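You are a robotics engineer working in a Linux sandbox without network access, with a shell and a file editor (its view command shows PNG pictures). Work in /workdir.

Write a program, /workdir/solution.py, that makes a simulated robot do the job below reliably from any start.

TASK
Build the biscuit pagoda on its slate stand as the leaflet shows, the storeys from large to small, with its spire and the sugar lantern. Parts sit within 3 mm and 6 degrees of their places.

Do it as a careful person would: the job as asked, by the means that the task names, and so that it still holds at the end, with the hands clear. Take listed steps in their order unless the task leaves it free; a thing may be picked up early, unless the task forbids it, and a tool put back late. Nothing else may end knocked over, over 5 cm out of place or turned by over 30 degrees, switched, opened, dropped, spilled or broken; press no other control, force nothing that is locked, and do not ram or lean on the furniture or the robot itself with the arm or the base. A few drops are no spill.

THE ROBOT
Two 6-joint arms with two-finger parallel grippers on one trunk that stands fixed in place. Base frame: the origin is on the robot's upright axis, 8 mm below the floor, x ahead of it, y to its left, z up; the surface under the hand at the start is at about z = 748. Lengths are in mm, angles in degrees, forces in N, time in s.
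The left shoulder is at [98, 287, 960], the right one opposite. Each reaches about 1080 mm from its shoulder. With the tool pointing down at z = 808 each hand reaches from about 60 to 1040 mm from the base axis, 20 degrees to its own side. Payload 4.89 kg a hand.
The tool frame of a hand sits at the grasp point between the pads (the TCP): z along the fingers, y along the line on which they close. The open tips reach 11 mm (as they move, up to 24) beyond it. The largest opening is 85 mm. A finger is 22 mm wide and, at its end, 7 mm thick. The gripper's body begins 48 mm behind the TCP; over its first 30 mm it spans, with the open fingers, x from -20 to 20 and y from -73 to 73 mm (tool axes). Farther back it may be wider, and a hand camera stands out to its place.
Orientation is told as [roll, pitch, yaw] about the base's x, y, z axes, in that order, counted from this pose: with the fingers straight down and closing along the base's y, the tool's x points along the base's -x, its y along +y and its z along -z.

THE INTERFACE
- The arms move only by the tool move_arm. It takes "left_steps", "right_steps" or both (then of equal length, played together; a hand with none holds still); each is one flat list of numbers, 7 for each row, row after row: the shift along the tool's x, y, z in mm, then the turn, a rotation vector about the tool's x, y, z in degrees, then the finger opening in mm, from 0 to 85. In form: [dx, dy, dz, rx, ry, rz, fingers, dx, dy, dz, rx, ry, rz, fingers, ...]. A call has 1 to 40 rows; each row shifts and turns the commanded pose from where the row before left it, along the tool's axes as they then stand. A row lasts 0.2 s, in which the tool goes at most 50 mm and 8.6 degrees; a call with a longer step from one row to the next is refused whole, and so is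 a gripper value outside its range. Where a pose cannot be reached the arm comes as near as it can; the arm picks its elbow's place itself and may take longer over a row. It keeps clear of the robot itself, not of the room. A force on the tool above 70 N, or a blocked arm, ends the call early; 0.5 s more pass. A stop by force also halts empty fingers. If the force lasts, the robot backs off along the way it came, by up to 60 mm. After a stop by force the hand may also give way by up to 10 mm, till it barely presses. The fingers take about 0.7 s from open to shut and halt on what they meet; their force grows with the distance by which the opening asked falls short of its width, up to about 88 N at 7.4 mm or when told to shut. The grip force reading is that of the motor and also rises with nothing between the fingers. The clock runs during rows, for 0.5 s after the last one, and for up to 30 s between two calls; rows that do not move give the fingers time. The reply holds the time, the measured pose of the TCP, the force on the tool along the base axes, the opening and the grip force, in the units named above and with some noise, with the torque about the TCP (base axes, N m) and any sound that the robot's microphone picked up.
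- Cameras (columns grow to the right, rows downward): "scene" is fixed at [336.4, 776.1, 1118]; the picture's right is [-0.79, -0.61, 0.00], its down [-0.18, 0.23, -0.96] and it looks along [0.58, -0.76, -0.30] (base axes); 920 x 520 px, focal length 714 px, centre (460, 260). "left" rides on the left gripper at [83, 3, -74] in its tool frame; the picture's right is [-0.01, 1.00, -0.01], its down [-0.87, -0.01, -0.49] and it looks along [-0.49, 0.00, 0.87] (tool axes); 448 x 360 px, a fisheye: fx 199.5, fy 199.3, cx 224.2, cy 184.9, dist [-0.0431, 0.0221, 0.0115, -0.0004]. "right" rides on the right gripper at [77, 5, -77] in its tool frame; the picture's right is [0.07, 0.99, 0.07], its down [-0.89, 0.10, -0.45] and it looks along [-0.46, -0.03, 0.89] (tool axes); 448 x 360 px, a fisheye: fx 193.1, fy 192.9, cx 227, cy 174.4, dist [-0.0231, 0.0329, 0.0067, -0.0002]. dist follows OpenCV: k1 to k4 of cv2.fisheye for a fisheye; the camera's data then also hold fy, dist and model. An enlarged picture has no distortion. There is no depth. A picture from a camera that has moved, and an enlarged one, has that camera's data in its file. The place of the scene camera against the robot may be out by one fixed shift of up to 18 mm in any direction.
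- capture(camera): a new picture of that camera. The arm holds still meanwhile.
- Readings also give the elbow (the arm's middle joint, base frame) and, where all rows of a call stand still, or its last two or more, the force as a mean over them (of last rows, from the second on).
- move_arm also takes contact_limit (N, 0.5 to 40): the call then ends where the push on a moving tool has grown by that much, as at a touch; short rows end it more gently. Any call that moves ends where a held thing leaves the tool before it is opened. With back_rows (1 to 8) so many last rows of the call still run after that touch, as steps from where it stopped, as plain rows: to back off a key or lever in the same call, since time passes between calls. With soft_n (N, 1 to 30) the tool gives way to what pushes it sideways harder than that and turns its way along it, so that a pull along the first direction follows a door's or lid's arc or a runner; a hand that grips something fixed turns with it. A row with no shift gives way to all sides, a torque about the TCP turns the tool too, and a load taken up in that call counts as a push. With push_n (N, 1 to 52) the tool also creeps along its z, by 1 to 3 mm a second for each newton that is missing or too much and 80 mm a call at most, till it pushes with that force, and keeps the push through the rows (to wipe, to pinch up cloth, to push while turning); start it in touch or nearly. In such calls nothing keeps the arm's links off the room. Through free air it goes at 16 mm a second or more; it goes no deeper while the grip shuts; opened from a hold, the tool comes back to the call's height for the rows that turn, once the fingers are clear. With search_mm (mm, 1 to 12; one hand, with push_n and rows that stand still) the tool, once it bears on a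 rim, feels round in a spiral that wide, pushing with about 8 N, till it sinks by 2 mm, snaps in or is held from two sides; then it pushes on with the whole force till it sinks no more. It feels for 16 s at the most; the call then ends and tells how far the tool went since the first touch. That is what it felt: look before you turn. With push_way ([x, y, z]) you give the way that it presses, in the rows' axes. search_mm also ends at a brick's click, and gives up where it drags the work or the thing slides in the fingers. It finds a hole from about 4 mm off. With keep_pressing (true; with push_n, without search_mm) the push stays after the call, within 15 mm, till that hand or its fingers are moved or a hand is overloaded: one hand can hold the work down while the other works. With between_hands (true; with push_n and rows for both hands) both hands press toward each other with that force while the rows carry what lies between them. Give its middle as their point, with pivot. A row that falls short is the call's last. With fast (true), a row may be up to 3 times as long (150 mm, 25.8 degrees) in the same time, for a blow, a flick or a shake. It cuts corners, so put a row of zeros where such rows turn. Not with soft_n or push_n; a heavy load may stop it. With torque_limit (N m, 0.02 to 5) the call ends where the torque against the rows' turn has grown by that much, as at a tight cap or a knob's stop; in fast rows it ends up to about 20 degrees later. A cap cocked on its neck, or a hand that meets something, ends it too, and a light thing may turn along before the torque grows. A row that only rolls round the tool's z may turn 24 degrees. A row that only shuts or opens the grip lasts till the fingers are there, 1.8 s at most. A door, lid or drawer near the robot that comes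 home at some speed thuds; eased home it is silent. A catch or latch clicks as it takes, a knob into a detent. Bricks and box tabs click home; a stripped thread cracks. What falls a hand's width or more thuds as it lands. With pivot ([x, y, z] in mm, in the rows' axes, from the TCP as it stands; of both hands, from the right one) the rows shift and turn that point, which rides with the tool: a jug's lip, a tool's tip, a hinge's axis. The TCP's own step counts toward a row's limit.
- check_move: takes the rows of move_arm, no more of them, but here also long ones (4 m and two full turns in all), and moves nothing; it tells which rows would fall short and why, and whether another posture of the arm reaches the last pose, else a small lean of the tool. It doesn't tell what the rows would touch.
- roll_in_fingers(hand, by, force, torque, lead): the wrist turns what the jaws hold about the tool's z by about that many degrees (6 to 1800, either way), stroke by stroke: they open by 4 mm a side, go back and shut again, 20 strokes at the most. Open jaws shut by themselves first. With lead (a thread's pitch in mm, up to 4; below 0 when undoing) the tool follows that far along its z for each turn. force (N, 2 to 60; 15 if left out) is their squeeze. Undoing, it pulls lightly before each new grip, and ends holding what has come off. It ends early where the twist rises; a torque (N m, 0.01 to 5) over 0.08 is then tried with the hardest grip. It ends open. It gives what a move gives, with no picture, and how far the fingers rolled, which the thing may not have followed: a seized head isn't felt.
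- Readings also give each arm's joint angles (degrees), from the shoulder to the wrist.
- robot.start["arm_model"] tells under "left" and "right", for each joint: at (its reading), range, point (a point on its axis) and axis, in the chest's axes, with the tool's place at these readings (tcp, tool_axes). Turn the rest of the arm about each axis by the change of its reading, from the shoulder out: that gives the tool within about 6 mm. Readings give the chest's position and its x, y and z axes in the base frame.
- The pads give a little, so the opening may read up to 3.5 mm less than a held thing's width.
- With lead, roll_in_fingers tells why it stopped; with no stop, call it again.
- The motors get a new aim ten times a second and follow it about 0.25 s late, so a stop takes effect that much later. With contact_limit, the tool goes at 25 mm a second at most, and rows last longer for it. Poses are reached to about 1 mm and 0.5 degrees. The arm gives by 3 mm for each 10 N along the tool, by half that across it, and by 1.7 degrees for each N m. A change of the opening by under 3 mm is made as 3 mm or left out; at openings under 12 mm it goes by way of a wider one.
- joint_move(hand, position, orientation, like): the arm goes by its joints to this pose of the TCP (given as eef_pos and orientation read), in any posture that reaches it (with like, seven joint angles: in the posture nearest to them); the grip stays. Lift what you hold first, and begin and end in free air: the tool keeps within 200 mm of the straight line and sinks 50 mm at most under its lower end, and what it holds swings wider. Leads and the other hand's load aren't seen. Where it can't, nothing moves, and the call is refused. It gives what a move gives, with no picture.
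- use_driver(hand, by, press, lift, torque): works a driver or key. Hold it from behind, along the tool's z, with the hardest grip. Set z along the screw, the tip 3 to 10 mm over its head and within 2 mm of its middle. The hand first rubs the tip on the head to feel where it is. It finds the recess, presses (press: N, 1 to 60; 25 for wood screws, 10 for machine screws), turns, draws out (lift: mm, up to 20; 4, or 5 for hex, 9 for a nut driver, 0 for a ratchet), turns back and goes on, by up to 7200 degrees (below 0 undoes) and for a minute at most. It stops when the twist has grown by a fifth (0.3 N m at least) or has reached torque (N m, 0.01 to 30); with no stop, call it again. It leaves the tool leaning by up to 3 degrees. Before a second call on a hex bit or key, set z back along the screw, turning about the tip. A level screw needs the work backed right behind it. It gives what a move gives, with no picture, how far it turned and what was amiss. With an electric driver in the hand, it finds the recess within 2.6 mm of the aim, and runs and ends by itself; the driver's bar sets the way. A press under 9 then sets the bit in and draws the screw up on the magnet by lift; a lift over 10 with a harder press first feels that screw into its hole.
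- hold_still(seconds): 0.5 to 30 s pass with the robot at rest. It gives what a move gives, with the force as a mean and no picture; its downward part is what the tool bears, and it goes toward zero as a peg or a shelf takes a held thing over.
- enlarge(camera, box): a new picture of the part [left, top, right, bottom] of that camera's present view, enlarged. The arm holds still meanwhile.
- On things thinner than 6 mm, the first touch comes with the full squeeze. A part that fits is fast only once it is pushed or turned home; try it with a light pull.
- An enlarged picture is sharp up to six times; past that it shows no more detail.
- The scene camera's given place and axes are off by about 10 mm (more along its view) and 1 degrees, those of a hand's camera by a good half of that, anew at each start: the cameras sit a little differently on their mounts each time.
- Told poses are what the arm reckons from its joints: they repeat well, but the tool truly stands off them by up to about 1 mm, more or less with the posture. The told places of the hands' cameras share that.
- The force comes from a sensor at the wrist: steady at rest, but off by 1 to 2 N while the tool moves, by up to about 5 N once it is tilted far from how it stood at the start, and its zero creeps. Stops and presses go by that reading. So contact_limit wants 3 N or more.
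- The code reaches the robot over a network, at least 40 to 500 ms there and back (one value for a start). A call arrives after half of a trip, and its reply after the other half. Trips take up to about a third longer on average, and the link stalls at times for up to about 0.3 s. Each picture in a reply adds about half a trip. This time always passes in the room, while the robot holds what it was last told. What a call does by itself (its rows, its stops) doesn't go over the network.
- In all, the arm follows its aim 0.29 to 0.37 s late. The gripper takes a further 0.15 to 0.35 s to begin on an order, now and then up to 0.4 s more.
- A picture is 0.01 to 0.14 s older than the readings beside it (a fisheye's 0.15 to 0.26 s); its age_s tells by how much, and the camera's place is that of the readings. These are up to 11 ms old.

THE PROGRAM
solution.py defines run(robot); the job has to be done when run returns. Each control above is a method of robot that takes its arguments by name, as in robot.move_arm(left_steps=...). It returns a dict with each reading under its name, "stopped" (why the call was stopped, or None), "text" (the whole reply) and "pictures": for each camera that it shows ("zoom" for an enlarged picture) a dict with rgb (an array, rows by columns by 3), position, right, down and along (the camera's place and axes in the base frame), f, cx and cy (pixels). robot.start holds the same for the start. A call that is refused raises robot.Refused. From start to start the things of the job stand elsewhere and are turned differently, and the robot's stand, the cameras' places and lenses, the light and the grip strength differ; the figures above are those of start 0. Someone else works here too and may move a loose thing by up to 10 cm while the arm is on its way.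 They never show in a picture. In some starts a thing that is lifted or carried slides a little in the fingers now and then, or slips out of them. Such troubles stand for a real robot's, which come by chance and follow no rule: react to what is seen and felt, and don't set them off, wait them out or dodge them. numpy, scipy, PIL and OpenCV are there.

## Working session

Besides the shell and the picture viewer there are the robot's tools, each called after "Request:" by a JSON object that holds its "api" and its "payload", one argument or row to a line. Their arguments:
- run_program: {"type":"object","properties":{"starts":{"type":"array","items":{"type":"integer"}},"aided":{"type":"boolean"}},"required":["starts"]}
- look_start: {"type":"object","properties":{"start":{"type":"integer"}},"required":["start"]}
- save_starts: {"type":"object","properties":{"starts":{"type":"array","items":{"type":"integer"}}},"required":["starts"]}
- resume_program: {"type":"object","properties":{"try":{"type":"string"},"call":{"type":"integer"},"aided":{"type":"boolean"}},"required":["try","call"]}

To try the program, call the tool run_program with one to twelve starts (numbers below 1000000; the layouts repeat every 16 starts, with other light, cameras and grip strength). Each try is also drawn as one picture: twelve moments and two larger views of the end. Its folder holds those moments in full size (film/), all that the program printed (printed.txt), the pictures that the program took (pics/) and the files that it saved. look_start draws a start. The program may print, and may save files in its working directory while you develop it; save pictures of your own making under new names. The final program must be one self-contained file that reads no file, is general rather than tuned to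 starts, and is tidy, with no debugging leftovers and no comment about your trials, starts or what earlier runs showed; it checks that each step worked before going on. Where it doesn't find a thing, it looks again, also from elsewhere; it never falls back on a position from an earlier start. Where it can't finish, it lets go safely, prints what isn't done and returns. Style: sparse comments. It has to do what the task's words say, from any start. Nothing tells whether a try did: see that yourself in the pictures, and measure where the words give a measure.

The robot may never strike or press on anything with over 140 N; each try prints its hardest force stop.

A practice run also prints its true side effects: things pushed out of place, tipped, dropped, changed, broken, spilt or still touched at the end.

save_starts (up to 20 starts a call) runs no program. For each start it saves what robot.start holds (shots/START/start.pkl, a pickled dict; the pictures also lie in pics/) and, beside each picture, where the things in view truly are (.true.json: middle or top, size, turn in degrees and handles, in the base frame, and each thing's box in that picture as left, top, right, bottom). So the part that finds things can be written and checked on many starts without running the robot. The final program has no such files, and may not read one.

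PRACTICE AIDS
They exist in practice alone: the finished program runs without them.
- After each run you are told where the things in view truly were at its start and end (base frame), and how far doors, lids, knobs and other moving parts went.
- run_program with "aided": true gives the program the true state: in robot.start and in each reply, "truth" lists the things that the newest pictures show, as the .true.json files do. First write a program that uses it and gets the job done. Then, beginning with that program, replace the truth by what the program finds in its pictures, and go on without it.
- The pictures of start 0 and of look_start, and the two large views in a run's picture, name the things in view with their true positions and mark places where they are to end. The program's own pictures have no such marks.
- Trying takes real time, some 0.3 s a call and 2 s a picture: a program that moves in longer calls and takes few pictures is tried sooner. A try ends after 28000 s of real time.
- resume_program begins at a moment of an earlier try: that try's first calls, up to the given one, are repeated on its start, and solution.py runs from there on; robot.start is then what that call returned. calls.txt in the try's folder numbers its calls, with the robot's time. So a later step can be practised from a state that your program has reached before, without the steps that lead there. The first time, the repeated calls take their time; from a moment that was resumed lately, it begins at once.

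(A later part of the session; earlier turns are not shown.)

```bash
cd /workdir && cat src/a_geom.py src/b_shapes.py
```

```text
"""Builds the biscuit pagoda: finds the parts with the cameras, plans grasps, and sets each part in by sight and touch."""
import contextlib
import functools
import itertools

import cv2
import numpy as np
from scipy import ndimage
from scipy.optimize import least_squares
from scipy.sparse.csgraph import dijkstra
from scipy.spatial.distance import cdist
from scipy.spatial.transform import Rotation

X, Y, Z = np.eye(3)
DOWN = np.diag([-1.0, 1.0, -1.0])


# ---------------------------------------------------------------- geometry

def norm(v):
    return float(np.vdot(v, v)) ** 0.5


def unit(v):
    v = np.asarray(v, float)
    return v / ((norm(v) if v.ndim == 1 else np.linalg.norm(v, axis=-1, keepdims=True)) + 1e-12)


def cross(a, b):
    return np.array([a[1] * b[2] - a[2] * b[1], a[2] * b[0] - a[0] * b[2], a[0] * b[1] - a[1] * b[0]])


def rot(degrees):
    return cv2.Rodrigues(np.radians(np.asarray(degrees, float)))[0]


def rotvec(R):
    return Rotation.from_matrix(R[:3, :3]).as_rotvec(degrees=True)


def pose(p=(0, 0, 0), R=None):
    T = np.eye(4)
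    T[:3, 3] = p
    if R is not None:
        T[:3, :3] = R
    return T


def turn(degrees):
    return pose(R=rot(degrees))


def inv(T):
    return pose(-T[:3, :3].T @ T[:3, 3], T[:3, :3].T)


def apply(T, points):
    return np.asarray(points, float) @ T[:3, :3].T + T[:3, 3]


def shifted(T, d):
    return pose(d) @ T


def angle(a, b):
    return float(np.degrees(np.arctan2(norm(cross(a, b)), np.dot(a, b))))


def angle_about(axis, a, b):
    return float(np.degrees(np.arctan2(cross(a, b) @ axis, a @ b - (a @ axis) * (b @ axis))))


def wrap(a, period=360.0):
    return (a + period / 2) % period - period / 2


def heading(degrees):
    return np.array([np.cos(np.radians(degrees)), np.sin(np.radians(degrees)), 0.0])


def bearing(v):
    return float(np.degrees(np.arctan2(v[1], v[0])))


def axes(z, y):
    z = unit(z)
    x = unit(cross(y, z))
    return np.column_stack([x, cross(z, x), z])


def gap(A, B):
    """Distance and angle between two poses."""
    chord = min(1.0, norm(A[:3, :3] - B[:3, :3]) / np.sqrt(8))
    return norm(A[:3, 3] - B[:3, 3]), float(np.degrees(2 * np.arcsin(chord)))


# ---------------------------------------------------------------- shapes of the kit (mm, before its common scale)

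SHARP, ROUNDED, ICING = range(3)


def box_distance(p, low, high):
    q = np.maximum(np.asarray(low) - p, p - np.asarray(high))
    return np.linalg.norm(np.maximum(q, 0), axis=-1) + np.minimum(q.max(-1), 0)


def both_distance(a, b):
    return np.hypot(np.maximum(a, 0), np.maximum(b, 0)) + np.minimum(np.maximum(a, b), 0)


def rectangle(x0, x1, y0, y1):
    return [(x0, y0), (x1, y0), (x1, y1), (x0, y1)]


def square(half, x=0.0, y=0.0):
    return rectangle(x - half, x + half, y - half, y + half)


def cross_socket(a=18.5, b=3.95):
    return [(a, -b), (a, b), (b, b), (b, a), (-b, a), (-b, b), (-a, b), (-a, -b), (-b, -b), (-b, -a), (b, -a), (b, -b)]


def lattice(low, high, step):
    ticks = [np.linspace(a, b, max(2, int(round((b - a) / step)) + 1)) for a, b in zip(low, high)]
    return np.stack(np.meshgrid(*ticks, indexing='ij'), -1)


def spun(turns, step, period=360):
    return [rot(Z * yaw) @ R for R in turns for yaw in np.arange(0, period, step)]


class Figure:
    """Signed distance to a plane polygon."""

    def __init__(self, corners, cell=0.2):
        corners = np.array(corners, float)
        self.cell, self.low, self.high = cell, corners.min(0) - 12, corners.max(0) + 12
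        mask = np.zeros((np.ceil((self.high - self.low) / cell).astype(int) + 1)[::-1], np.uint8)
        cv2.fillPoly(mask, [np.round((corners - self.low) / cell).astype(np.int32)], 1)
        self.table = (ndimage.distance_transform_edt(1 - mask) - ndimage.distance_transform_edt(mask)) * cell

    def __call__(self, u, v):
        cu, cv = np.clip(u, self.low[0], self.high[0]), np.clip(v, self.low[1], self.high[1])
        near = self.table[np.rint((cv - self.low[1]) / self.cell).astype(int),
                          np.rint((cu - self.low[0]) / self.cell).astype(int)]
        return near + 0.95 * np.hypot(u - cu, v - cv)


class Shape:
    colour = None
    rounding = 0.0

    def __init__(self, low, high):
        self.low, self.high = np.array(low, float), np.array(high, float)
        self.middle = (self.low + self.high) / 2
        self.radius = norm(self.high - self.middle)
        self.rows = []

    def distance(self, p):
        return box_distance(p, self.low, self.high)

    def coloured(self, p):
        return np.ones(len(p), bool)

    def add_edge(self, a, b, n1, n2, kind=SHARP, step=2.5):
        a, b = np.array(a, float), np.array(b, float)
        length = norm(b - a)
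        if length > 2:
            count = max(1, int(round((length - 1) / step)))
            for t in (0.5 + (np.arange(count) + 0.5) * (length - 1) / count) / length:
                self.rows.append([*(a + t * (b - a)), *unit(b - a), *n1, *n2, kind])

    def add_rim(self, corners, z, face=Z, hole=False, step=2.5):
        for a, b in zip(corners, corners[1:] + corners[:1]):
            side = unit([b[1] - a[1], a[0] - b[0], 0]) * (-1 if hole else 1)
            self.add_edge((*a, z), (*b, z), face, side, step=step)

    def add_uprights(self, half, z0, z1):
        for sx, sy in itertools.product((-1, 1), repeat=2):
            self.add_edge((sx * half, sy * half, z0), (sx * half, sy * half, z1), sx * X, sy * Y)

    def finish(self, step):
        self.edges = np.array(self.rows)
        p = lattice(self.low, self.high, step).reshape(-1, 3)
        p = p[np.abs(self.distance(p)) < step / 2]
        for _ in range(3):
            n = unit(np.stack([self.distance(p + 0.7 * e) - self.distance(p - 0.7 * e) for e in (X, Y, Z)], 1))
            p = p - n * self.distance(p)[:, None]
        self.skin, self.normals = p, n

    def features(self, eye):
        """Points, directions and kinds of the edges that face an eye."""
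        P, D, N1, N2 = (self.edges[:, i:i + 3] for i in (0, 3, 6, 9))
        kind = self.edges[:, 12]
        sight = unit(eye - P)
        a, b = (N1 * sight).sum(1), (N2 * sight).sum(1)
        outline = (a > 0) != (b > 0)
        keep = np.select([kind == SHARP, kind == ROUNDED], [outline | (np.minimum(a, b) > 0.12), outline], a > 0.3)
        keep &= np.abs((D * sight).sum(1)) < 0.95
        out = unit(np.cross(D, sight))
        out *= np.sign((out * (N1 + N2)).sum(1))[:, None]
        inset = (N1 + N2) / (1.001 + (N1 * N2).sum(1))[:, None]
        P = P + (self.rounding * outline)[:, None] * (out - inset)
        return P[keep], D[keep], kind[keep]


class Stand(Shape):
    """Origin in the mouth of the plinth's socket, x along the slate."""
    lantern_hole = np.array([100.0, -35.0, -8.0])

    def __init__(self):
        super().__init__((-80, -70, -24), (130, 70, 0))
        self.add_rim(cross_socket(), 0, hole=True)
        self.add_rim(square(34), 0, step=4)
        self.add_rim(square(4.4, *self.lantern_hole[:2]), -8, hole=True, step=2)
        first = len(self.rows)
        self.add_rim(rectangle(-80, 130, -70, 70), -8, step=6)
        for row in self.rows[first:]:
            row[12] = ROUNDED
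        self.rounding = 0.4
        self.finish(8)

    def distance(self, p):
        return np.minimum(box_distance(p, self.low, (130, 70, -8)), box_distance(p, (-34, -34, -9), (34, 34, 0)))


class Wall(Shape):
    """Origin in the middle, faces along y; the slot opens upward (1) or downward (-1)."""
    colour = 'amber'
    rounding = 0.6
    shoulder, tab = 21.0, 5.0
    period, lying, pinch, spacing = 180, 90, 5.0, 35

    def __init__(self, half, panes, slot):
        super().__init__((-half, -3.5, -26), (half, 3.5, 26))
        self.half, self.slot = half, slot
        right = [(16.8, -26), (18, -24.8), (18, -21), (half - 0.7, -21), (half, -20.3), (half, 20.3), (half - 0.7, 21),
                 (18, 21), (18, 24.8), (16.8, 26), (5, 26), (3.85, 24.8), (3.85, -0.4)]
        corners = [(x * slot, z * slot) for x, z in right + [(-x, z) for x, z in right[::-1]]]
        self.figure = Figure(corners)
        sides = [unit([b[1] - a[1], 0, a[0] - b[0]]) for a, b in zip(corners, corners[1:] + corners[:1])]
        for i, (a, b) in enumerate(zip(corners, corners[1:] + corners[:1])):
            for s in (-1, 1):
                self.add_edge((a[0], 3.5 * s, a[1]), (b[0], 3.5 * s, b[1]), s * Y, sides[i], ROUNDED)
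            if cross(sides[i - 1], sides[i])[1] < 0:
                self.add_edge((a[0], -3, a[1]), (a[0], 3, a[1]), sides[i - 1], sides[i], ROUNDED, 1.5)
        for s, hand in itertools.product((-1, 1), repeat=2):
            bars = hand * np.linspace(11, half - 4, panes + 1)
            lines = [((a, z), (b, z)) for z in (-17, -8, 8, 17) for a, b in zip(bars, bars[1:])]
            lines += [((x, -8), (x, 8)) for x in bars]
            lines += [((x, 8 * up), (x, 17 * up)) for x in bars[[0, -1]] for up in (-1, 1)]
            for a, b in lines:
                self.add_edge((a[0], 3.7 * s, a[1]), (b[0], 3.7 * s, b[1]), s * Y, s * Y, ICING, 4.2)
        self.finish(3.5)

    def distance(self, p):
        return both_distance(self.figure(p[..., 0], p[..., 2]), np.abs(p[..., 1]) - 3.5)

    def postures(self):
        yield spun([np.eye(3)], 6, 180)
        yield spun([rot(X * 90)], 8)
        yield spun([rot(X * lean) @ rot(Y * edge) for lean in (25, 45, 62, 77) for edge in (0, 90, 180, 270)], 12)
        yield spun([rot(Y * edge) for edge in (-12, 12, 90, 168, 180, 192, 270)], 10, 180)


class Roof(Shape):
    """Origin in the mouth of the socket on its underside."""
    colour = 'green'
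    height, block, eave = 26.0, 24.9, 4.0
    period, lying, pinch, spacing = 90, 0, 11.0, 60

    def __init__(self, half, top):
        super().__init__((-half, -half, 0), (half, half, self.height))
        self.half = half
        self.add_rim(square(4.4) if top else cross_socket(), self.height, hole=True, step=1.5 if top else 2.5)
        self.add_rim(cross_socket(), 0, face=-Z, hole=True)
        self.add_rim(square(self.block), self.height, step=3)
        self.add_uprights(self.block, 17, self.height)
        ticks = np.linspace(-half, half, 25)
        for quarter in range(4):
            R = rot(Z * 90 * quarter)
            for a, b in zip(ticks, ticks[1:]):
                A, B = (R @ (half, t, self.upturn(t / half)) for t in (a, b))
                self.add_edge(A, B, R @ X, -Z, ROUNDED, 9)
                self.add_edge(A + Z * self.eave, B + Z * self.eave, R @ X, Z, ROUNDED, 9)
        self.finish(6)

    @staticmethod
    def upturn(t):
        return 0.1 + 6.2 * np.abs(t) ** 3

    def distance(self, p):
        ax, ay = np.abs(p[..., 0]), np.abs(p[..., 1])
        far = np.maximum(np.maximum(ax, ay), 1)
        out = np.clip((far - self.block) / (self.half - self.block), 0, 1)
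        under = self.upturn(np.minimum(ax, ay) / far) * out ** 2
        over = under + self.eave + (16 - self.eave) * (1 - out) ** 1.7
        skirt = both_distance(both_distance(ax - self.half, ay - self.half),
                              0.92 * np.maximum(under - p[..., 2], p[..., 2] - over))
        return np.minimum(skirt, box_distance(p, (-self.block, -self.block, 0), (self.block, self.block, self.height)))

    def postures(self):
        yield spun([np.eye(3)], 4, 90)
        yield spun([rot(heading(way) * lean) for lean in (8, 16, 26) for way in (0, 30, 60)], 6)


class Ornament(Shape):
    """A turned piece; origin at the foot of its peg. Stations are the heights and radii at which to grip it."""
    colour = 'amber'
    peg = 12.0
    period, pinch, spacing = 4, 8.0, 22

    def __init__(self, profile, stations, band, lying):
        profile = np.array(profile, float)
        wide, self.length = profile.max(0)
        super().__init__((-wide, -wide, 0), (wide, wide, self.length))
        self.stations, self.band, self.lying = stations, band, lying
        self.figure = Figure(np.vstack([profile, profile[::-1] * (-1, 1)]))
        along = unit(np.diff(profile, axis=0))
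        normal = np.stack([along[:, 1], -along[:, 0]], 1)
        for i in range(1, len(profile) - 1):
            r, z = profile[i]
            bend = along[i - 1, 0] * along[i, 1] - along[i - 1, 1] * along[i, 0]
            if bend > 0:
                for phi in np.linspace(0, 360, int(r * 2.6), endpoint=False):
                    h = heading(phi)
                    n1, n2 = (n[0] * h + n[1] * Z for n in normal[i - 1:i + 1])
                    self.rows.append([*(r * h + z * Z), *heading(phi + 90), *n1, *n2, ROUNDED])
        flanks = []
        for a, b, d, n in zip(profile, profile[1:], along, normal):
            count = int(norm(b - a) / 1.5)
            if n[0] > 0.3:
                flanks += [[*(a + (k + 0.5) / count * (b - a)), *d, *n] for k in range(count)]
        self.flanks = np.array(flanks)
        self.finish(2.5)

    def distance(self, p):
        return self.figure(np.hypot(p[..., 0], p[..., 1]), p[..., 2])

    def coloured(self, p):
        return (p[:, 2] > self.band[0]) & (p[:, 2] < self.band[1])

    def postures(self):
        yield [np.eye(3)] + spun([rot(X * self.lying)], 8)
        yield [R for lean in (14, 28, 40, 52, 64, 76, 108) for R in spun([rot(X * lean)], 11 / np.sin(np.radians(lean)))]

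    def features(self, eye):
        found = [super().features(eye)]
        r, z, dr, dz, nr, nz = self.flanks.T
        c = (r - nz * (eye[2] - z) / nr) / max(np.hypot(eye[0], eye[1]), 1e-6)
        ok = np.abs(c) < 0.97
        for s in (-1, 1):
            phi = np.arctan2(eye[1], eye[0]) + s * np.arccos(c[ok])
            h = np.stack([np.cos(phi), np.sin(phi)], 1)
            found.append((np.c_[h * r[ok, None], z[ok]], np.c_[h * dr[ok, None], dz[ok]], np.full(len(h), ROUNDED)))
        return tuple(np.concatenate(column) for column in zip(*found))


def spire_shape():
    profile = [(0, 0), (2.8, 0), (3.9, 1.2), (3.9, 12), (10, 12), (10, 24), (3.3, 31)]
    for i in range(7):
        z, r = 33.0 + 4.88 * i, 7.45 - 0.3 * i
        profile += [(2.9, z - 0.3), (r, z), (r, z + 1.4), (2.9, z + 1.9)]
    return Ornament(profile + [(2.9, 65.5), (4.3, 71.3), (1.1, 79), (0, 79)],
                    stations=[(21.0, 10.0), (43.5, 6.9)], band=(-1, 80), lying=96)


def lantern_shape():
    return Ornament([(0, 0), (2.8, 0), (3.9, 1.2), (3.9, 12), (12.5, 12), (13, 12.5), (13, 15.3), (12.3, 16), (6, 16),
                     (6, 34), (11.5, 34), (12, 34.5), (12, 36.4), (11.4, 37), (9.5, 37), (9.5, 52), (15, 52),
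                     (15, 54.8), (4.8, 61.2), (3, 67), (0, 67)],
                    stations=[(53.4, 15.0), (14.0, 13.0), (35.5, 12.0)], band=(37.5, 51.5), lying=87)


class Bumps(Shape):
    """Low obstacles, given as a mask over a plan that starts at the origin."""

    def __init__(self, mask, cell, height):
        super().__init__((0, 0, -20), (*(np.array(mask.shape) - 1) * cell, height))
        self.cell, self.table = cell, (ndimage.distance_transform_edt(~mask) - ndimage.distance_transform_edt(mask)) * cell

    def distance(self, p):
        i, j = (np.clip(np.rint(p[..., k] / self.cell), 0, self.table.shape[k] - 1).astype(int) for k in (0, 1))
        return both_distance(self.table[i, j], p[..., 2] - self.high[2])


class Body:
    def __init__(self, name, shape, T=None, scale=1.0):
        self.name, self.shape, self.T, self.scale = name, shape, T, scale

    def at(self, T):
        return Body(self.name, self.shape, T, self.scale)

    def world(self, p):
        return apply(self.T, np.asarray(p, float) * self.scale)

    def local(self, p):
        return (np.asarray(p) - self.T[:3, 3]) @ self.T[:3, :3] / self.scale

    @property
    def middle(self):
        return self.world(self.shape.middle)

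    @property
    def radius(self):
        return self.shape.radius * self.scale

    def distance(self, p):
        return self.shape.distance(self.local(p)) * self.scale

    def hides(self, points, eye):
        p = self.local(points)
        ray = self.local(eye) - p
        d = unit(ray)
        d = np.where(np.abs(d) < 1e-9, 1e-9, d)
        a, b = (self.shape.low - p) / d, (self.shape.high - p) / d
        enter = np.maximum(np.minimum(a, b).max(1), 1.0)
        leave = np.minimum(np.maximum(a, b).min(1), np.linalg.norm(ray, axis=1))
        hit = leave > enter
        if hit.any():
            t = enter[hit, None] + (leave - enter)[hit, None] * np.linspace(0.02, 0.99, 36) ** 1.4
            hit[hit] = (self.shape.distance(p[hit, None] + t[..., None] * d[hit, None]) < -0.3).any(1)
        return hit
```

```bash
cd /workdir && cat src/c_vision.py src/d_kin.py
```

```text
# ---------------------------------------------------------------- pictures and model fitting

def camera_pose(picture):
    u, _, v = np.linalg.svd(np.column_stack([picture['right'], picture['down'], picture['along']]))
    return pose(picture['position'], u @ v)


def lens_project(lens, q):
    if lens.get('model') == 'fisheye':
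        r = np.maximum(np.hypot(q[..., 0], q[..., 1]), 1e-6)
        t = np.minimum(np.arctan2(r, q[..., 2]), 1.7)
        k, t2 = lens['dist'], t * t
        gain = t * (1 + t2 * (k[0] + t2 * (k[1] + t2 * (k[2] + t2 * k[3])))) / r
    else:
        gain = 1 / np.maximum(q[..., 2], 1e-3)
    return np.stack([lens['cx'] - 0.5 + lens['f'] * gain * q[..., 0],
                     lens['cy'] - 0.5 + lens.get('fy', lens['f']) * gain * q[..., 1]], -1)


def behind_balls(balls, points, eye):
    centre, radius = balls[:, :3] - eye, balls[:, 3] + 1.2
    far = np.linalg.norm(centre, axis=1)
    keep = far > radius + 4
    ray = points - eye
    length = np.linalg.norm(ray, axis=1)[:, None]
    along = (ray / length) @ centre[keep].T
    t = np.clip(along, 0, length)
    return (far[keep] ** 2 - 2 * t * along + t * t < radius[keep] ** 2).any(1)


def in_sight(points, eye, balls, bodies):
    seen = ~behind_balls(balls, points, eye)
    for body in bodies:
        if seen.any():
            seen[seen] = ~body.hides(points[seen], eye)
    return seen


def sample(image, uv):
    flat = uv.reshape(-1, 2).astype(np.float32)
    padded = np.zeros((max(1, -(-len(flat) // 1024)) * 1024, 2), np.float32)
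    padded[:len(flat)] = np.clip(flat, -9999, 9999)
    out = cv2.remap(image, padded.reshape(-1, 1024, 2), None, cv2.INTER_LINEAR, borderMode=cv2.BORDER_REPLICATE)
    return out.reshape(len(padded), -1)[:len(flat)].reshape(uv.shape[:-1] + image.shape[2:])


def ramp(x, a, b):
    return np.clip((x - a) / (b - a), 0, 1)


class View:
    """A picture with its camera's pose and the robot's bulk at that moment."""
    BINS = 8

    def __init__(self, picture, T, balls):
        self.lens = {k: v for k, v in picture.items() if k != 'rgb'}
        self.rgb = np.asarray(picture['rgb'], np.uint8)
        self.T, self.balls = T, balls
        self.shift = np.zeros(3)
        self.cache = {}

    @property
    def eye(self):
        return self.T[:3, 3] + self.shift

    def project(self, points):
        return lens_project(self.lens, (points - self.eye) @ self.T[:3, :3])

    def inside(self, uv, margin=3):
        h, w = self.rgb.shape[:2]
        ok = (uv[..., 0] > margin) & (uv[..., 0] < w - 1 - margin) & (uv[..., 1] > margin) & (uv[..., 1] < h - 1 - margin)
        if self.lens.get('model') == 'fisheye':
            ok &= np.hypot(uv[..., 0] - self.lens['cx'], uv[..., 1] - self.lens['cy']) < 1.08 * self.lens['f']
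        return ok

    def sees(self, points, bodies):
        seen = self.inside(self.project(points))
        if seen.any():
            seen[seen] = in_sight(points[seen], self.eye, self.balls, bodies)
        return seen

    def pixels_per_mm(self, point):
        side = axes(point - self.eye, self.T[:3, 1])[:, :2].T
        return float(np.linalg.norm(self.project(point + side) - self.project(point), axis=1).mean())

    def blot(self, mask, points):
        if ((points - self.eye) @ self.T[:3, 2]).min() > 10:
            outline = cv2.convexHull(np.clip(self.project(points), -9999, 9999).astype(np.float32))
            cv2.fillConvexPoly(mask, np.rint(outline).astype(np.int32), 0.0)

    def uncovered(self, bodies):
        """Mask of the pixels that show neither the robot nor one of these bodies."""
        mask = self.layer('open').copy()
        for body in bodies:
            self.blot(mask, body.world(body.shape.skin + 3 * body.shape.normals))
        return mask

    def layer(self, name):
        if name not in self.cache:
            self.cache[name] = getattr(self, 'make_' + name)()
        return self.cache[name]

    def make_open(self):
        mask = np.ones(self.rgb.shape[:2], np.float32)
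        star = unit(lattice((-1, -1, -1), (1, 1, 1), 1).reshape(-1, 3))
        for ball in self.balls:
            self.blot(mask, ball[:3] + ball[3] * star)
        return mask

    def make_smooth(self):
        return cv2.GaussianBlur(self.rgb.astype(np.float32), (0, 0), 0.8)

    def make_slope(self):
        return [cv2.Sobel(self.layer('smooth'), -1, dx, 1 - dx, scale=0.125) for dx in (1, 0)]

    def make_floor(self):
        gx, gy = self.layer('slope')
        return max(1.0, 2.2 * float(np.percentile(np.sqrt((gx * gx + gy * gy).sum(2))[self.rgb.max(2) > 8], 30)))

    def make_chroma(self):
        """Redness, yellowness and brightness, each relative to the picture's pale surfaces."""
        r, g, b = cv2.split(np.log(self.layer('smooth') + 10))
        layers = r - g, g - b, r
        pale = (np.abs(r - b) < 0.33) & (np.abs(r - g) < 0.2) & (np.abs(g - b) < 0.22) & (self.rgb.max(2) < 253)
        if pale.mean() < 0.02:
            return r - g, g - b, r - 5
        pale &= g >= np.percentile(g[pale], 60)
        return [x - np.median(x[pale]) for x in layers]

    def make_amber(self):
        red, yellow, _ = self.layer('chroma')
        return ramp(red, 0.02, 0.08) * ramp(yellow, 0.08, 0.2)

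    def make_tan(self):
        return self.layer('amber') * ramp(self.layer('chroma')[2], -1.0, -0.7)

    def make_gold(self):
        red, yellow, _ = self.layer('chroma')
        return self.layer('tan') * ramp(yellow - 1.6 * red, -0.02, 0.12)

    def make_pale(self):
        red, yellow, bright = self.layer('chroma')
        return ramp(red + yellow, 0.22, 0.14) * ramp(bright, -0.9, -0.7)

    def make_green(self):
        red, yellow, _ = self.layer('chroma')
        return ramp(-red, -0.015, 0.03) * ramp(yellow - red, 0.08, 0.2)

    def make_chamfer(self):
        """Distance to the nearest edge of each direction."""
        gx, gy = self.layer('slope')
        best = (gx * gx + gy * gy).argmax(2)[..., None]
        gx, gy = (np.take_along_axis(g, best, 2)[..., 0] for g in (gx, gy))
        floor = 40 * self.layer('floor')
        edge = cv2.Canny((gx * 40).astype(np.int16), (gy * 40).astype(np.int16), floor, 2 * floor, L2gradient=True) > 0
        way = np.arctan2(gy, gx) / np.pi * self.BINS
        return np.stack([cv2.distanceTransform((~(edge & (np.abs(wrap(way - k, self.BINS)) < 1))).astype(np.uint8),
                                               cv2.DIST_L2, 3) for k in range(self.BINS)])


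class Trace:
    """The edges of one body that one view should show, and the picture's edges near them."""

    def __init__(self, view, body, others):
        self.view, self.body = view, body
        local, along, kind = body.shape.features(body.local(view.eye))
        seen = view.sees(body.world(local), [body] + [b for b in others if b.name != body.name])
        self.local, self.kind = local[seen], kind[seen]
        self.points = body.world(self.local)
        self.uv = view.project(self.points)
        self.tangent = unit(view.project(self.points + 0.1 * along[seen] @ body.T[:3, :3].T) - self.uv)
        self.normal = self.tangent[:, ::-1] * (1, -1)
        self.zoom = view.pixels_per_mm(body.middle)

    def __len__(self):
        return len(self.uv)

    def match(self, reach):
        view = self.view
        span = min(max(2.0, reach * self.zoom), 30.0)
        line = int(np.clip(round(2.6 * self.zoom), 3, 24))
        count = int(2 * span) + line + 1
        s = np.arange(-count, count + 1) / 2
        uv = (self.uv[:, None, None] + s[None, :, None, None] * self.normal[:, None, None]
              + np.array([-1.3, 0, 1.3])[None, None, :, None] * self.tangent[:, None, None])
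        gx, gy = (sample(g, uv).mean(2) for g in view.layer('slope'))
        across, along = (np.linalg.norm(gx * d[:, None, :1] + gy * d[:, None, 1:], axis=2)
                         for d in (self.normal, self.tangent))
        strength = across / view.layer('floor')
        usable = across > 2 * along
        icing = self.kind == ICING
        if icing.any():
            red = ndimage.gaussian_filter1d(sample(view.layer('chroma')[0], uv[icing]).mean(2), line / 4, axis=1)
            strength[icing] = (red - (np.roll(red, line, 1) + np.roll(red, -line, 1)) / 2) / 0.05
            usable[icing] = red - np.maximum(np.roll(red, line, 1), np.roll(red, -line, 1)) > 0.02
        a, b, c = strength[:, :-2], strength[:, 1:-1], strength[:, 2:]
        peak = (b >= a) & (b > c) & (b > 1) & usable[:, 1:-1] & (np.abs(s[1:-1]) <= span)
        place = s[1:-1] + 0.25 * (a - c) / np.minimum(a - 2 * b + c, -1e-6)
        order = np.argsort(-b * peak, axis=1)[:, :3]
        self.strength = np.take_along_axis(b * peak, order, 1)
        self.offsets = np.where(self.strength > 0, np.take_along_axis(place, order, 1), 999.0) / self.zoom
        self.slope = np.stack([((view.project(self.points + 0.1 * e) - self.uv) * self.normal).sum(1)
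                               for e in (X, Y, Z)], 1) * 10 / self.zoom
        return self

    def hits(self):
        return np.abs(self.offsets).min(1) < max(0.4, 0.8 / self.zoom)

    def closeness(self, turns, shifts, blur):
        """How near the edges come to the picture's, for many turns about the body's middle and shifts of it."""
        pick = np.random.default_rng(0).permutation(len(self))[:130]
        way = np.rint(np.arctan2(self.normal[pick, 1], self.normal[pick, 0]) / np.pi * View.BINS).astype(int) % View.BINS
        field, middle = self.view.layer('chamfer'), self.body.middle
        uv = self.view.project((self.points[pick] - middle) @ np.swapaxes(turns, -1, -2) + (middle + shifts)[:, None])
        u, v = (np.clip(uv[..., i] + 0.5, 0, field.shape[2 - i] - 1).astype(int) for i in (0, 1))
        miss = np.maximum((field[way, v, u] - 0.5) / self.zoom - 0.55 * (self.kind[pick] == ICING), 0)
        return (1 / (1 + (miss / blur) ** 2)).sum(1) / (len(pick) + 15)


def traces(views, body, others):
    return [t for t in (Trace(view, body, others) for view in views) if len(t)]


def coloured_pixels(view, body, others, count):
    shape = body.shape
    pick = np.random.default_rng(0).permutation(np.flatnonzero(shape.coloured(shape.skin)))[:count]
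    points, normals = body.world(shape.skin[pick]), shape.normals[pick] @ body.T[:3, :3].T
    points = points[(unit(view.eye - points) * normals).sum(1) > 0.35]
    return view.project(points[view.sees(points, [body] + [b for b in others if b.name != body.name])])


def nudged(body, step):
    idle = body.T[:3, 2] * isinstance(body.shape, Ornament)
    return pose(body.middle + step[:3], rot(step[3:] - idle * (idle @ step[3:]))) @ shifted(body.T, -body.middle)


def refine(views, loose, others=(), reaches=(2.0, 1.2, 0.7), jitter=0.3):
    """Fits bodies to the pictures' edges. loose gives each body's doubt as (mm, degrees)."""
    bodies = list(loose)
    prior = [b.at(b.T) for b in bodies]
    scene = bodies + [b for b in others if b.name not in {x.name for x in bodies}]
    size = 6 * len(bodies) + 3 * len(views)
    stiff = 1 / np.concatenate([np.repeat(loose[b], 3) for b in bodies] + [np.full(3 * len(views), jitter)]) ** 2
    for view in views:
        view.shift = np.zeros(3)
    for reach in reaches:
        slopes, offsets, strengths, noise = [], [], [], []
        for (k, view), (i, body) in itertools.product(enumerate(views), enumerate(bodies)):
            trace = Trace(view, body, scene)
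            if len(trace):
                g = trace.match(reach).slope
                J = np.zeros((len(g), size))
                J[:, 6 * i:6 * i + 6] = np.c_[g, np.radians(np.cross(trace.points - body.middle, g))]
                J[:, 6 * len(bodies) + 3 * k:][:, :3] = -g
                slopes.append(J)
                offsets.append(trace.offsets)
                strengths.append(trace.strength)
                noise.append(np.full(len(g), np.hypot(0.12, 0.3 / trace.zoom)))
        if not slopes:
            return
        J, offsets, strengths, noise = (np.concatenate(x) for x in (slopes, offsets, strengths, noise))
        moved = np.concatenate([np.r_[b.middle - p.middle, rotvec(b.T @ inv(p.T))] for b, p in zip(bodies, prior)]
                               + [v.shift for v in views])
        trust = np.sqrt(strengths / np.maximum(strengths[:, :1], 3))
        step, rows = np.zeros(size), np.arange(len(J))
        for width in np.geomspace(reach / 2, reach / 8, 7):
            miss = offsets - (J @ step)[:, None]
            weight = trust / (1 + (miss / np.maximum(width, 1.5 * noise)[:, None]) ** 2) ** 2
            pick = weight.argmax(1)
            w = weight[rows, pick] / (2.5 * noise) ** 2
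            step = np.linalg.solve(J.T @ (J * w[:, None]) + np.diag(stiff), J.T @ (w * offsets[rows, pick]) - stiff * moved)
        for i, body in enumerate(bodies):
            body.T = nudged(body, step[6 * i:6 * i + 6])
        for view, d in zip(views, step[6 * len(bodies):].reshape(-1, 3)):
            view.shift = view.shift + d


def agreement(views, body, others=()):
    """Share of the body's edges that the pictures bear out, lowered where its colour is missing."""
    hits = np.concatenate([[]] + [t.match(1.0).hits() for t in traces(views, body, others)])
    if len(hits) < 12:
        return 0.0
    if not body.shape.colour:
        return float(hits.mean())
    tint = [sample(view.layer(body.shape.colour), coloured_pixels(view, body, others, 250)) for view in views]
    return float(hits.mean() * ramp(np.concatenate([[0.7]] + tint).mean(), 0.05, 0.6))


def snap(views, body, doubt, others=(), frame=np.eye(3), tries=700):
    """Random search for the nearby pose whose edges fit best. doubt: six spreads along and about the frame's axes."""
    rng = np.random.default_rng(0)
    seen = traces(views, body, others)
    if not seen:
        return
    doubt = np.array(doubt, float)
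    steps = np.vstack([np.zeros(6), rng.normal(size=(2 * tries, 6)) * doubt])
    spread = max(doubt[:3].max(), np.radians(doubt[3:].max()) * body.radius * 0.6, 1.0)
    for blur in np.geomspace(0.6 * spread, 0.4, 6):
        turns = Rotation.from_rotvec(steps[:, 3:] @ frame.T, degrees=True).as_matrix()
        best = steps[np.argsort(-sum(t.closeness(turns, steps[:, :3] @ frame.T, blur) for t in seen))[:20]]
        steps = np.vstack([best, best[rng.integers(20, size=tries)] + rng.normal(size=(tries, 6)) * doubt * 0.6 * blur / spread])
    body.T = nudged(body, np.r_[frame @ best[0, :3], frame @ best[0, 3:]])


def sweep(views, body, turns, places, others):
    """The body in each of these orientations at the place that suits it best; the best fit comes first."""
    shape, centre = body.shape, places.mean(0)
    anchor = shape.skin[shape.coloured(shape.skin)].mean(0) if shape.colour else shape.middle
    moves = [view.project(places) - view.project(centre) for view in views]
    found = []
    for R in turns:
        trial = body.at(pose(centre - R @ anchor * body.scale, R))
        tint, keep = np.ones(len(places)), np.arange(len(places))
        if shape.colour:
            tint = np.hstack([sample(view.layer(shape.colour), coloured_pixels(view, trial, others, 70) + move[:, None])
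                              for view, move in zip(views, moves)])
            tint = tint.sum(1) / (tint.shape[1] + 1)
            keep = np.argsort(-tint)[:400]
        score = tint[keep] * sum(t.closeness(np.eye(3), places[keep] - centre, 1.5) for t in traces(views, trial, others))
        found.append((score.max(), body.at(shifted(trial.T, places[keep[score.argmax()]] - centre))))
    return [trial for _, trial in sorted(found, key=lambda f: -f[0])]


def track(views, body, doubt, others=(), frame=np.eye(3)):
    """Fits one body from its present pose and from a wider search, and keeps the better fit."""
    results = []
    for search in (False, True):
        trial = body.at(body.T)
        if search:
            snap(views, trial, doubt, others, frame)
        refine(views, {trial: (max(doubt[:3]), max(doubt[3:]))}, others)
        results.append((agreement(views, trial, others) - 0.01 * search, trial.T))
        for view in views:
            view.shift = np.zeros(3)
    quality, body.T = max(results, key=lambda r: r[0])
    return quality


# ---------------------------------------------------------------- the arms

def tip_reach(opening):
    return 11 + 0.925 * (np.sqrt(57.15 ** 2 - (opening / 2 - 4.9) ** 2) - 43.0)


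def chain(a, b, radius, count):
    balls = np.full((count, 4), float(radius))
    balls[:, :3] = a + np.arange(count)[:, None] / (count - 1) * np.subtract(b, a)
    return balls


def carry(way, balls):
    """Balls given in the tool frame, at each of these poses."""
    way = np.array(way)
    moved = np.tile(balls, (len(way), 1, 1))
    moved[..., :3] = balls[:, :3] @ way[:, :3, :3].transpose(0, 2, 1) + way[:, None, :3, 3]
    return moved


@functools.lru_cache(256)
def hand_balls(opening, case=(86, 0, -86)):
    """The gripper and its camera's case as balls (x, y, z, radius) in the tool frame."""
    h, tip = opening / 2, tip_reach(opening)
    pads = [chain((x, h + 3.5, tip - 3.5), (x, h + 3.5, tip - 35), 3.5, 7) for x in (-7.5, -2.5, 2.5, 7.5)]
    pads += [chain((x, h, tip), (x, h + 7, tip), 0.0, 2) for x in (-11, 11)]
    finger = [chain((x, h + 8, tip - 11), (x, h + 9, tip - 35), 5.5, 4) for x in (-3, 3)]
    knuckle = (52 + 0.26 * h, -53 - 0.5 * h)
    for x in (-1, 1):
        finger += [chain((6 * x, h + 11, tip - 45), (6 * x, h + 23, tip - 51), 9, 2),
                   chain((11 * x, h + 9, tip - 48), (11 * x, 14, -72), 8, 5),
                   chain((5 * x, h + 23, tip - 56), (5 * x, *knuckle), 10, 4),
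                   chain((5 * x, *knuckle), (5 * x, 36, -86), 11, 3)]
    mirror = np.array([1, -1, 1, 1])
    pads, finger = np.vstack(pads), np.vstack(finger)
    return np.vstack([pads, pads * mirror, finger, finger * mirror,
                      chain((0, -22, -69), (0, 22, -69), 22, 3), chain((0, 0, -95), (0, 0, -170), 41, 4),
                      [[*case, 28]], chain(np.add(case, (-20, 0, -14)), (38, 0, -122), 10, 4), [[-50, 0, -108, 26]]])


class Kinematics:
    """Closed-form kinematics of one arm in the posture family that it starts in."""

    def __init__(self, model, chest):
        keep = [0, 1, 3, 4, 5, 6]
        self.at = np.array(model['at'])[keep]
        self.roll_limit = min(model['range'][6][1], 180) - 4
        point = apply(chest, np.array(model['point'])[keep])
        axis = unit(np.array(model['axis'])[keep] @ chest[:3, :3].T)
        tcp = apply(chest, model['tcp'])
        tool = chest[:3, :3] @ np.array(model['tool_axes']).T
        self.base = np.array([point[0][0], point[0][1], point[1][2]])
        side = axis[1]
        flat = point - np.outer(point @ side, side)
        self.upper, self.fore = norm(flat[2] - flat[1]), norm(flat[3] - flat[2])
        self.hand = (tcp - point[4]) @ tool[:, 2]
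        wrist = tcp - self.hand * tool[:, 2]
        self.link = abs((wrist - point[4]) @ axis[4])
        self.offset = (wrist - self.base) @ side
        self.fore_offset = (point[3] - self.base) @ side
        self.roll_sign = np.sign(axis[5] @ tool[:, 2])
        self.roll_zero = 0.0
        self.roll_zero = self.at[5] - self.roll(pose(tcp, tool))

    def frame(self, p, z):
        wrist = p - self.hand * z
        d = wrist - self.base
        out = heading(bearing(d) - np.degrees(np.arcsin(np.clip(self.offset / max(np.hypot(d[0], d[1]), 1), -1, 1))))
        side = np.array([-out[1], out[0], 0.0])
        return wrist, out, side, unit(cross(z, side))

    def roll(self, T):
        link = self.frame(T[:3, 3], T[:3, 2])[3]
        return wrap(self.roll_zero + self.roll_sign * angle_about(T[:3, 2], -link, T[:3, 0]))

    def with_roll(self, p, z, roll):
        link = self.frame(p, z)[3]
        x = rot(z * self.roll_sign * (roll - self.roll_zero)) @ -link
        return pose(p, np.column_stack([x, cross(z, x), z]))

    def spare(self, T, askew=0.94):
        """Reach left over at this pose in mm; negative where it is out of reach or near a singularity."""
        wrist, out, side, link = self.frame(T[:3, 3], T[:3, 2])
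        d = wrist - self.link * link - self.base
        if abs(T[:3, 2] @ side) > askew or d @ out < 200 or abs(self.roll(T)) > self.roll_limit:
            return -100.0
        return self.upper + self.fore - float(np.hypot(d @ out, d[2]))

    def balls(self, T):
        wrist, out, side, link = self.frame(T[:3, 3], T[:3, 2])
        knee = wrist - self.link * link
        r, z = (knee - self.base) @ out, knee[2] - self.base[2]
        span = min(np.hypot(r, z), self.upper + self.fore - 0.01)
        rise = np.arctan2(z, r) + np.arccos(np.clip((self.upper ** 2 + span ** 2 - self.fore ** 2) / (2 * self.upper * span), -1, 1))
        elbow = self.base + self.upper * (np.cos(rise) * out + np.sin(rise) * Z)
        end = knee + side * (self.fore_offset - self.offset)
        away = side * np.sign(self.offset)
        return np.vstack([chain(wrist + 50 * T[:3, 2], wrist - 25 * T[:3, 2], 45, 3),
                          chain(wrist - 40 * link, knee - 20 * link, 45, 3),
                          chain(knee - 40 * away, end - 20 * away, 45, 4),
                          chain(end, elbow + side * self.fore_offset, 47, 10),
                          chain(elbow, elbow + away * 150, 66, 4),
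                          chain(elbow + away * 138, self.base + away * 138, 60, 8)])

    def between(self, A, B, shares):
        """Poses along the straight line from A to B, rolling the last joint the way that its range allows."""
        za, zb = A[:3, 2], B[:3, 2]
        ra, rb = self.roll(A), self.roll(B)
        bend = unit(cross(za, zb)) * angle(za, zb)
        return [self.with_roll(A[:3, 3] + t * (B[:3, 3] - A[:3, 3]), rot(bend * t) @ za, ra + t * (rb - ra)) for t in shares]

    def path(self, A, B, step=30.0, swing=7.0, ease=True):
        count = max(1, int(np.ceil(norm(B[:3, 3] - A[:3, 3]) / step)))
        while True:
            pace = np.r_[0.15, 0.5, np.ones(count - 1), 0.5, 0.15] if ease else np.ones(count)
            way = self.between(A, B, np.cumsum(pace) / pace.sum())
            worst = max(gap(a, b)[1] for a, b in zip([A] + way, way))
            if worst <= swing or count > 300:
                return way
            count = max(count + 1, int(count * worst / swing))
```

```bash
cd /workdir && cat src/e_cell.py
```

```text
class Setback(Exception):
    """A step didn't work; it is taken up again after a fresh look."""


class Arm:
    def __init__(self, side, start):
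        self.side = side
        self.kin = Kinematics(start['arm_model'][side], pose(start['chest position'], np.array(start['chest axes']).T))
        self.bias, self.mount = np.zeros(3), np.eye(4)
        self.held = self.hold = self.grip = None
        self.opening, self.stiffness = 85.0, None
        self.read(start)
        picture = start['pictures'][side]
        self.lens = {k: v for k, v in picture.items() if k != 'rgb'}
        self.picture_size = np.array(picture['rgb'].shape[1::-1])
        self.told_camera = inv(self.T) @ camera_pose(picture)
        self.case = tuple(apply(self.told_camera, (0, 0, -13)))

    @property
    def camera(self):
        return self.told_camera @ self.mount

    def read(self, reply):
        R = Rotation.from_euler('xyz', reply[self.side + '_orientation'], degrees=True).as_matrix() @ DOWN
        self.T = pose(np.array(reply[self.side + '_eef_pos']) + self.bias, R)
        self.width = float(np.clip(reply[self.side + '_width'], 0, 85))
        self.pinch = reply[self.side + '_finger_force']
        self.force = np.array(reply[self.side + '_ft_force'])
        if self.held:
            self.held.T = self.T @ self.hold

    def balls(self, way, opening=None):
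        hand = hand_balls(self.width if opening is None else opening, self.case)
        return np.concatenate([carry(way, hand), [self.kin.balls(T) for T in way]], 1)


class Cell:
    """Moves the arms clear of everything known and takes the pictures."""
    TABLE = 748.0

    def __init__(self, robot):
        self.robot = robot
        self.arms = [Arm(side, robot.start) for side in ('left', 'right')]
        self.bodies = []
        self.board = self.TABLE + 12
        self.back = 1000.0
        self.bumps = []
        self.chance = np.random.default_rng(0)

    @property
    def clutter(self):
        """Height over the board up to which things of unknown place may reach."""
        return 85.0 if any(b.T is None for b in self.bodies) else 16.0

    def other(self, arm):
        return self.arms[1 - self.arms.index(arm)]

    def nearest_arms(self, point):
        return sorted(self.arms, key=lambda a: norm(a.kin.base - point))

    def known(self, *without):
        names = {b.name for b in without if b}
        return [b for b in self.bodies if b.T is not None and b.name not in names]

    # -- clearance

    def clearance(self, balls, without=None, floor=None):
        """Least distance of each set of balls from all known things. Given a floor, the fingers may go down to it."""
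        bulky = balls[..., 3] > 6
        height = balls[..., 2] - balls[..., 3] - self.board
        level = self.clutter if floor is None else np.where(bulky, 8.0, floor - self.board)
        behind = np.where(bulky, self.back + 0.45 * height - balls[..., 0] - balls[..., 3], 99)
        clear = np.minimum(height - level, behind)
        for body in self.known(without) + self.bumps:
            near = ((balls[..., :3] - body.middle) ** 2).sum(2) < (balls[..., 3] + body.radius + 25) ** 2
            if near.any():
                clear[near] = np.minimum(clear[near], body.distance(balls[near][:, :3]) - balls[near][:, 3] - 3 * bulky[near])
        return clear.min(1)

    def room(self, arm, way, opening=None, without=None, load=None, floor=None):
        """Least clearance of the arm and its load at each pose; negative where a pose is out of reach."""
        if min(arm.kin.spare(T) for T in way) < 3:
            return np.full(len(way), -99.0)
        balls = arm.balls(way, opening)
        if load:
            skin = apply(arm.hold, load.shape.skin[::1 + len(load.shape.skin) // 150] * load.scale)
            balls = np.concatenate([balls, carry(way, np.c_[skin, np.zeros(len(skin))])], 1)
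        return self.clearance(balls, without or arm.held, floor)

    def apart(self, arm, way):
        other = self.other(arm)
        mine, its = arm.balls(way), other.balls([other.T])[0]
        keep = (its[:, 3] > 12) | (np.arange(len(its)) % 4 == 0)
        mine, its = mine[:, keep].reshape(-1, 4), its[keep]
        return float((cdist(mine[:, :3], its[:, :3]) - mine[:, 3:] - its[:, 3]).min())

    def route(self, arm, goal, margin=18.0):
        """Corners of a clear way to the goal, or None. The clearance asked for grows with the distance from both ends."""
        start, kin, load = arm.T, arm.kin, arm.held
        ends = [min(3.0, self.room(arm, [T], load=load)[0] - 1) for T in (start, goal)]
        apart = min(30.0, self.apart(arm, [start, goal]) - 3)

        def free(way):
            need = np.minimum(*(end + margin / 90 * np.array([sum(gap(T, E)) for T in way]) for end, E in zip(ends, (start, goal))))
            return (self.room(arm, way, load=load) > np.minimum(need, margin)).all() and self.apart(arm, way) > apart

        def linked(A, B):
            return free(kin.between(A, B, (0.25, 0.5, 0.75))) and free(kin.path(A, B, margin + 2, 5))

        if linked(start, goal):
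            return [goal]
        rng = np.random.default_rng(1)
        nodes = [shifted(T, rng.uniform((-300, -220, -20), (60, 220, 260))) for T in kin.between(start, goal, rng.uniform(size=60))]
        for T, E in ((start, goal), (goal, start)):
            steps = [25 * Z, 70 * Z, 160 * Z, Z * (E[2, 3] - T[2, 3] + 25), -60 * T[:3, 2], -130 * T[:3, 2]]
            steps += [size * unit(rng.normal(size=3) + 0.6 * (Z - T[:3, 2] - X)) for size in np.linspace(30, 280, 36)]
            nodes += [shifted(T, d) for d in steps]
        nodes.sort(key=lambda T: gap(T, start)[0] + gap(T, goal)[0] - 0.5 * T[2, 3])
        trees = [[[start]], [[goal]]]
        for T in filter(lambda T: free([T]), nodes):
            joined = []
            for tree in trees:
                nearest = tree[:1] + sorted(tree[1:], key=lambda branch: sum(gap(branch[-1], T)))[:2]
                branch = next((branch for branch in nearest if linked(branch[-1], T)), None)
                if branch:
                    tree.append(branch + [T])
                    joined.append(branch)
            if len(joined) == 2:
                return joined[0][1:] + [T] + joined[1][::-1]
        return None

    # -- motion

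    def read(self, reply):
        for arm in self.arms:
            if arm.side + '_eef_pos' in reply:
                arm.read(reply)

    def play(self, arm, way, **options):
        """Drives the tool through these poses; returns why it stopped early, or None."""
        steps = [inv(a) @ b for a, b in zip([arm.T] + way, way)]
        rows = [[*D[:3, 3], *rotvec(D), arm.opening] for D in steps]
        for i in range(0, len(rows), 40):
            reply = self.robot.move_arm(**{arm.side + '_steps': [float(x) for row in rows[i:i + 40] for x in row]}, **options)
            self.read(reply)
            if reply['stopped']:
                return reply['stopped']
        return None

    def wait(self, seconds=0.6):
        self.read(self.robot.hold_still(seconds=seconds))

    def weigh(self, arm):
        self.wait(0.5)
        return arm.force

    def gauge_fingers(self, arm):
        """Finds the grip force for each millimetre of squeeze, from the force of the empty, shut jaws."""
        self.set_fingers(arm, 0)
        self.wait()
        arm.stiffness = max(0.15 * arm.pinch, 2.0)
        self.set_fingers(arm, 85)

    def set_fingers(self, arm, opening):
        if opening != arm.opening:
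            arm.opening = float(np.clip(opening, 0, 85))
            self.play(arm, [arm.T] * 3)

    def slide(self, arm, goal, step=10.0, limit=None):
        if abs(arm.kin.roll(goal) - arm.kin.roll(arm.T)) > 60 or arm.kin.spare(goal) < 0:
            raise Setback('the %s arm is at the end of its range' % arm.side)
        if self.apart(arm, [goal]) < 15 and not self.other(arm).held:
            self.park(self.other(arm))
        way = arm.kin.path(arm.T, goal, step, min(step, 7.0), ease=not limit)
        return self.play(arm, way, **({'contact_limit': limit} if limit else {}))

    def settle(self, arm, goal, point=None, within=0.4):
        """The arm moves in steps of about a millimetre: nudges it until a point that rides with the tool is over its goal."""
        mark = np.zeros(3) if point is None else apply(inv(arm.T), point)
        for attempt in range(9):
            miss, twist = apply(goal, mark) - apply(arm.T, mark), rotvec(goal @ inv(arm.T))
            twist *= np.abs(twist) > 0.5 + 0.03 * attempt
            miss[2] *= abs(miss[2]) > 0.7
            if norm(miss) < within + 0.04 * attempt and not twist.any():
                return
            here = apply(arm.T, mark)
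            aim = pose(here + 0.7 * miss, rot(0.7 * twist)) @ shifted(arm.T, -here)
            self.play(arm, arm.kin.path(arm.T, aim, 2.0, 1.0, ease=False) + [aim] * 2)

    def travel(self, arm, goal, make_room=True, within=(5, 2)):
        for _ in range(3):
            corners = self.route(arm, goal) if self.apart(arm, [goal]) > 25 else None
            if corners is None and make_room and not self.other(arm).held:
                self.park(self.other(arm))
                corners = self.route(arm, goal)
            corners = corners or self.route(arm, goal, 7.0)
            if corners is None or self.apart(arm, [goal]) < 3:
                raise Setback('no clear way for the %s arm' % arm.side)
            way = []
            for a, b in zip([arm.T] + corners, corners):
                way += arm.kin.path(a, b, 30.0 if arm.held else 40.0)
            stopped = self.play(arm, way)
            if stopped and arm.held:
                raise Setback(stopped)
            if not stopped and np.all(np.less(gap(arm.T, goal), within)):
                return
        raise Setback('the %s arm did not arrive' % arm.side)

    def park(self, arm):
        """Takes the arm to its own side, from where its camera overlooks the middle of the table."""
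        home = self.eye_pose(arm, np.array([800, 70, self.board + 60]), 125 * np.sign(arm.kin.base[1]), 27, 560)
        if sum(gap(arm.T, home)) > 30:
            self.travel(arm, home, make_room=False)

    # -- pictures

    def view_of(self, arm, picture):
        balls = np.vstack([a.balls([a.T])[0] for a in self.arms])
        return View(picture, shifted(camera_pose(picture), arm.bias) @ arm.mount, balls)

    def capture(self, arm):
        return self.view_of(arm, self.robot.capture(camera=arm.side)['pictures'][arm.side])

    def zoom(self, arm, centre, radius):
        q = apply(inv(arm.T @ arm.camera), centre)
        if q[2] < 0.45 * norm(q):
            return self.capture(arm)
        half = np.clip(radius * norm(q) / q[2] ** 2, 0.17, 0.8)
        uv = lens_project(arm.lens, np.array([(*corner, 1) for corner in square(half, *(q[:2] / q[2]))]))
        low = np.maximum([uv[[0, 3], 0].max(), uv[[0, 1], 1].max()], 0)
        high = np.minimum([uv[[1, 2], 0].min(), uv[[2, 3], 1].min()], arm.picture_size)
        if (high - low).min() < 16:
            return self.capture(arm)
        box = [int(round(x)) for x in (*low, *high)]
        return self.view_of(arm, self.robot.enlarge(camera=arm.side, box=box)['pictures']['zoom'])

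    def eye_pose(self, arm, centre, azimuth, elevation, distance, spin=0.0):
        """Tool pose from which the camera sees the centre from that direction, past the fingers."""
        toward = -rot(heading(azimuth - 90) * elevation) @ heading(azimuth)
        R = axes(toward, heading(azimuth - 90)) @ rot(Z * spin) @ rot(Y * 15)
        return pose(centre - toward * distance - R @ arm.camera[:3, 3], R)

    def viewpoints(self, arm, centre, subjects, elevation, distance, taken, facing):
        """Clear poses that show the subjects well from other directions than the eyes already taken, best first."""
        home, other = bearing(arm.kin.base - centre), self.other(arm)
        options = []
        for swing, rise, more, spin in itertools.product(range(-90, 91, 15), (0, -10, 12, 25), (0, 60, 130, 220), (0, -45, 45)):
            T = self.eye_pose(arm, centre, home + swing, elevation + rise, distance + more, spin)
            eye = apply(T, arm.camera[:3, 3])
            cost = abs(swing) / 300 + abs(rise) / 60 + more / 300 + abs(spin) / 200 + sum(gap(arm.T, T)) / 2000
            cost += sum(max(0, 55 - angle(eye - centre, e - centre)) / 25 for e in taken) + self.chance.uniform(0, 0.08)
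            if facing is not None:
                cost += 2 * max(0, 0.6 - abs(unit(eye - centre) @ facing))
            options.append((cost, T, eye))
        found = []
        for cost, T, eye in sorted(options, key=lambda o: o[0]):
            if len(found) > 30 or len(found) > 3 and cost > min(f[0] for f in found):
                break
            if arm.kin.spare(T, 0.85) < 15 or self.room(arm, [T])[0] < 22 or self.apart(arm, [T]) < 65:
                continue
            balls = np.vstack([arm.balls([T])[0], other.balls([other.T])[0]])
            for body in subjects:
                points = body.world(body.shape.features(body.local(eye))[0][::4])
                cost += 2.5 * (1 - in_sight(points, eye, balls, self.known(body)).mean()) / len(subjects)
            found.append((cost, T))
        return [T for _, T in sorted(found, key=lambda f: f[0])]

    def look(self, arm, centre, radius, subjects, count=2, elevation=45, distance=220, facing=None, taken=()):
        other, views = self.other(arm), []
        if not other.held and norm(other.T[:3, 3] - centre) < 330:
            self.park(other)
        for _ in range(count):
            options = self.viewpoints(arm, centre, subjects, elevation, distance, [*taken, *(v.eye for v in views)], facing)
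            T = next((T for T in options[:4] if not other.held or self.route(arm, T)), None)
            if T is None:
                raise Setback('no viewpoint for the %s arm' % arm.side)
            if sum(gap(arm.T, T)) > 30:
                self.travel(arm, T, within=(150, 45))
                self.wait()
            views.append(self.zoom(arm, centre, radius))
        return views
```

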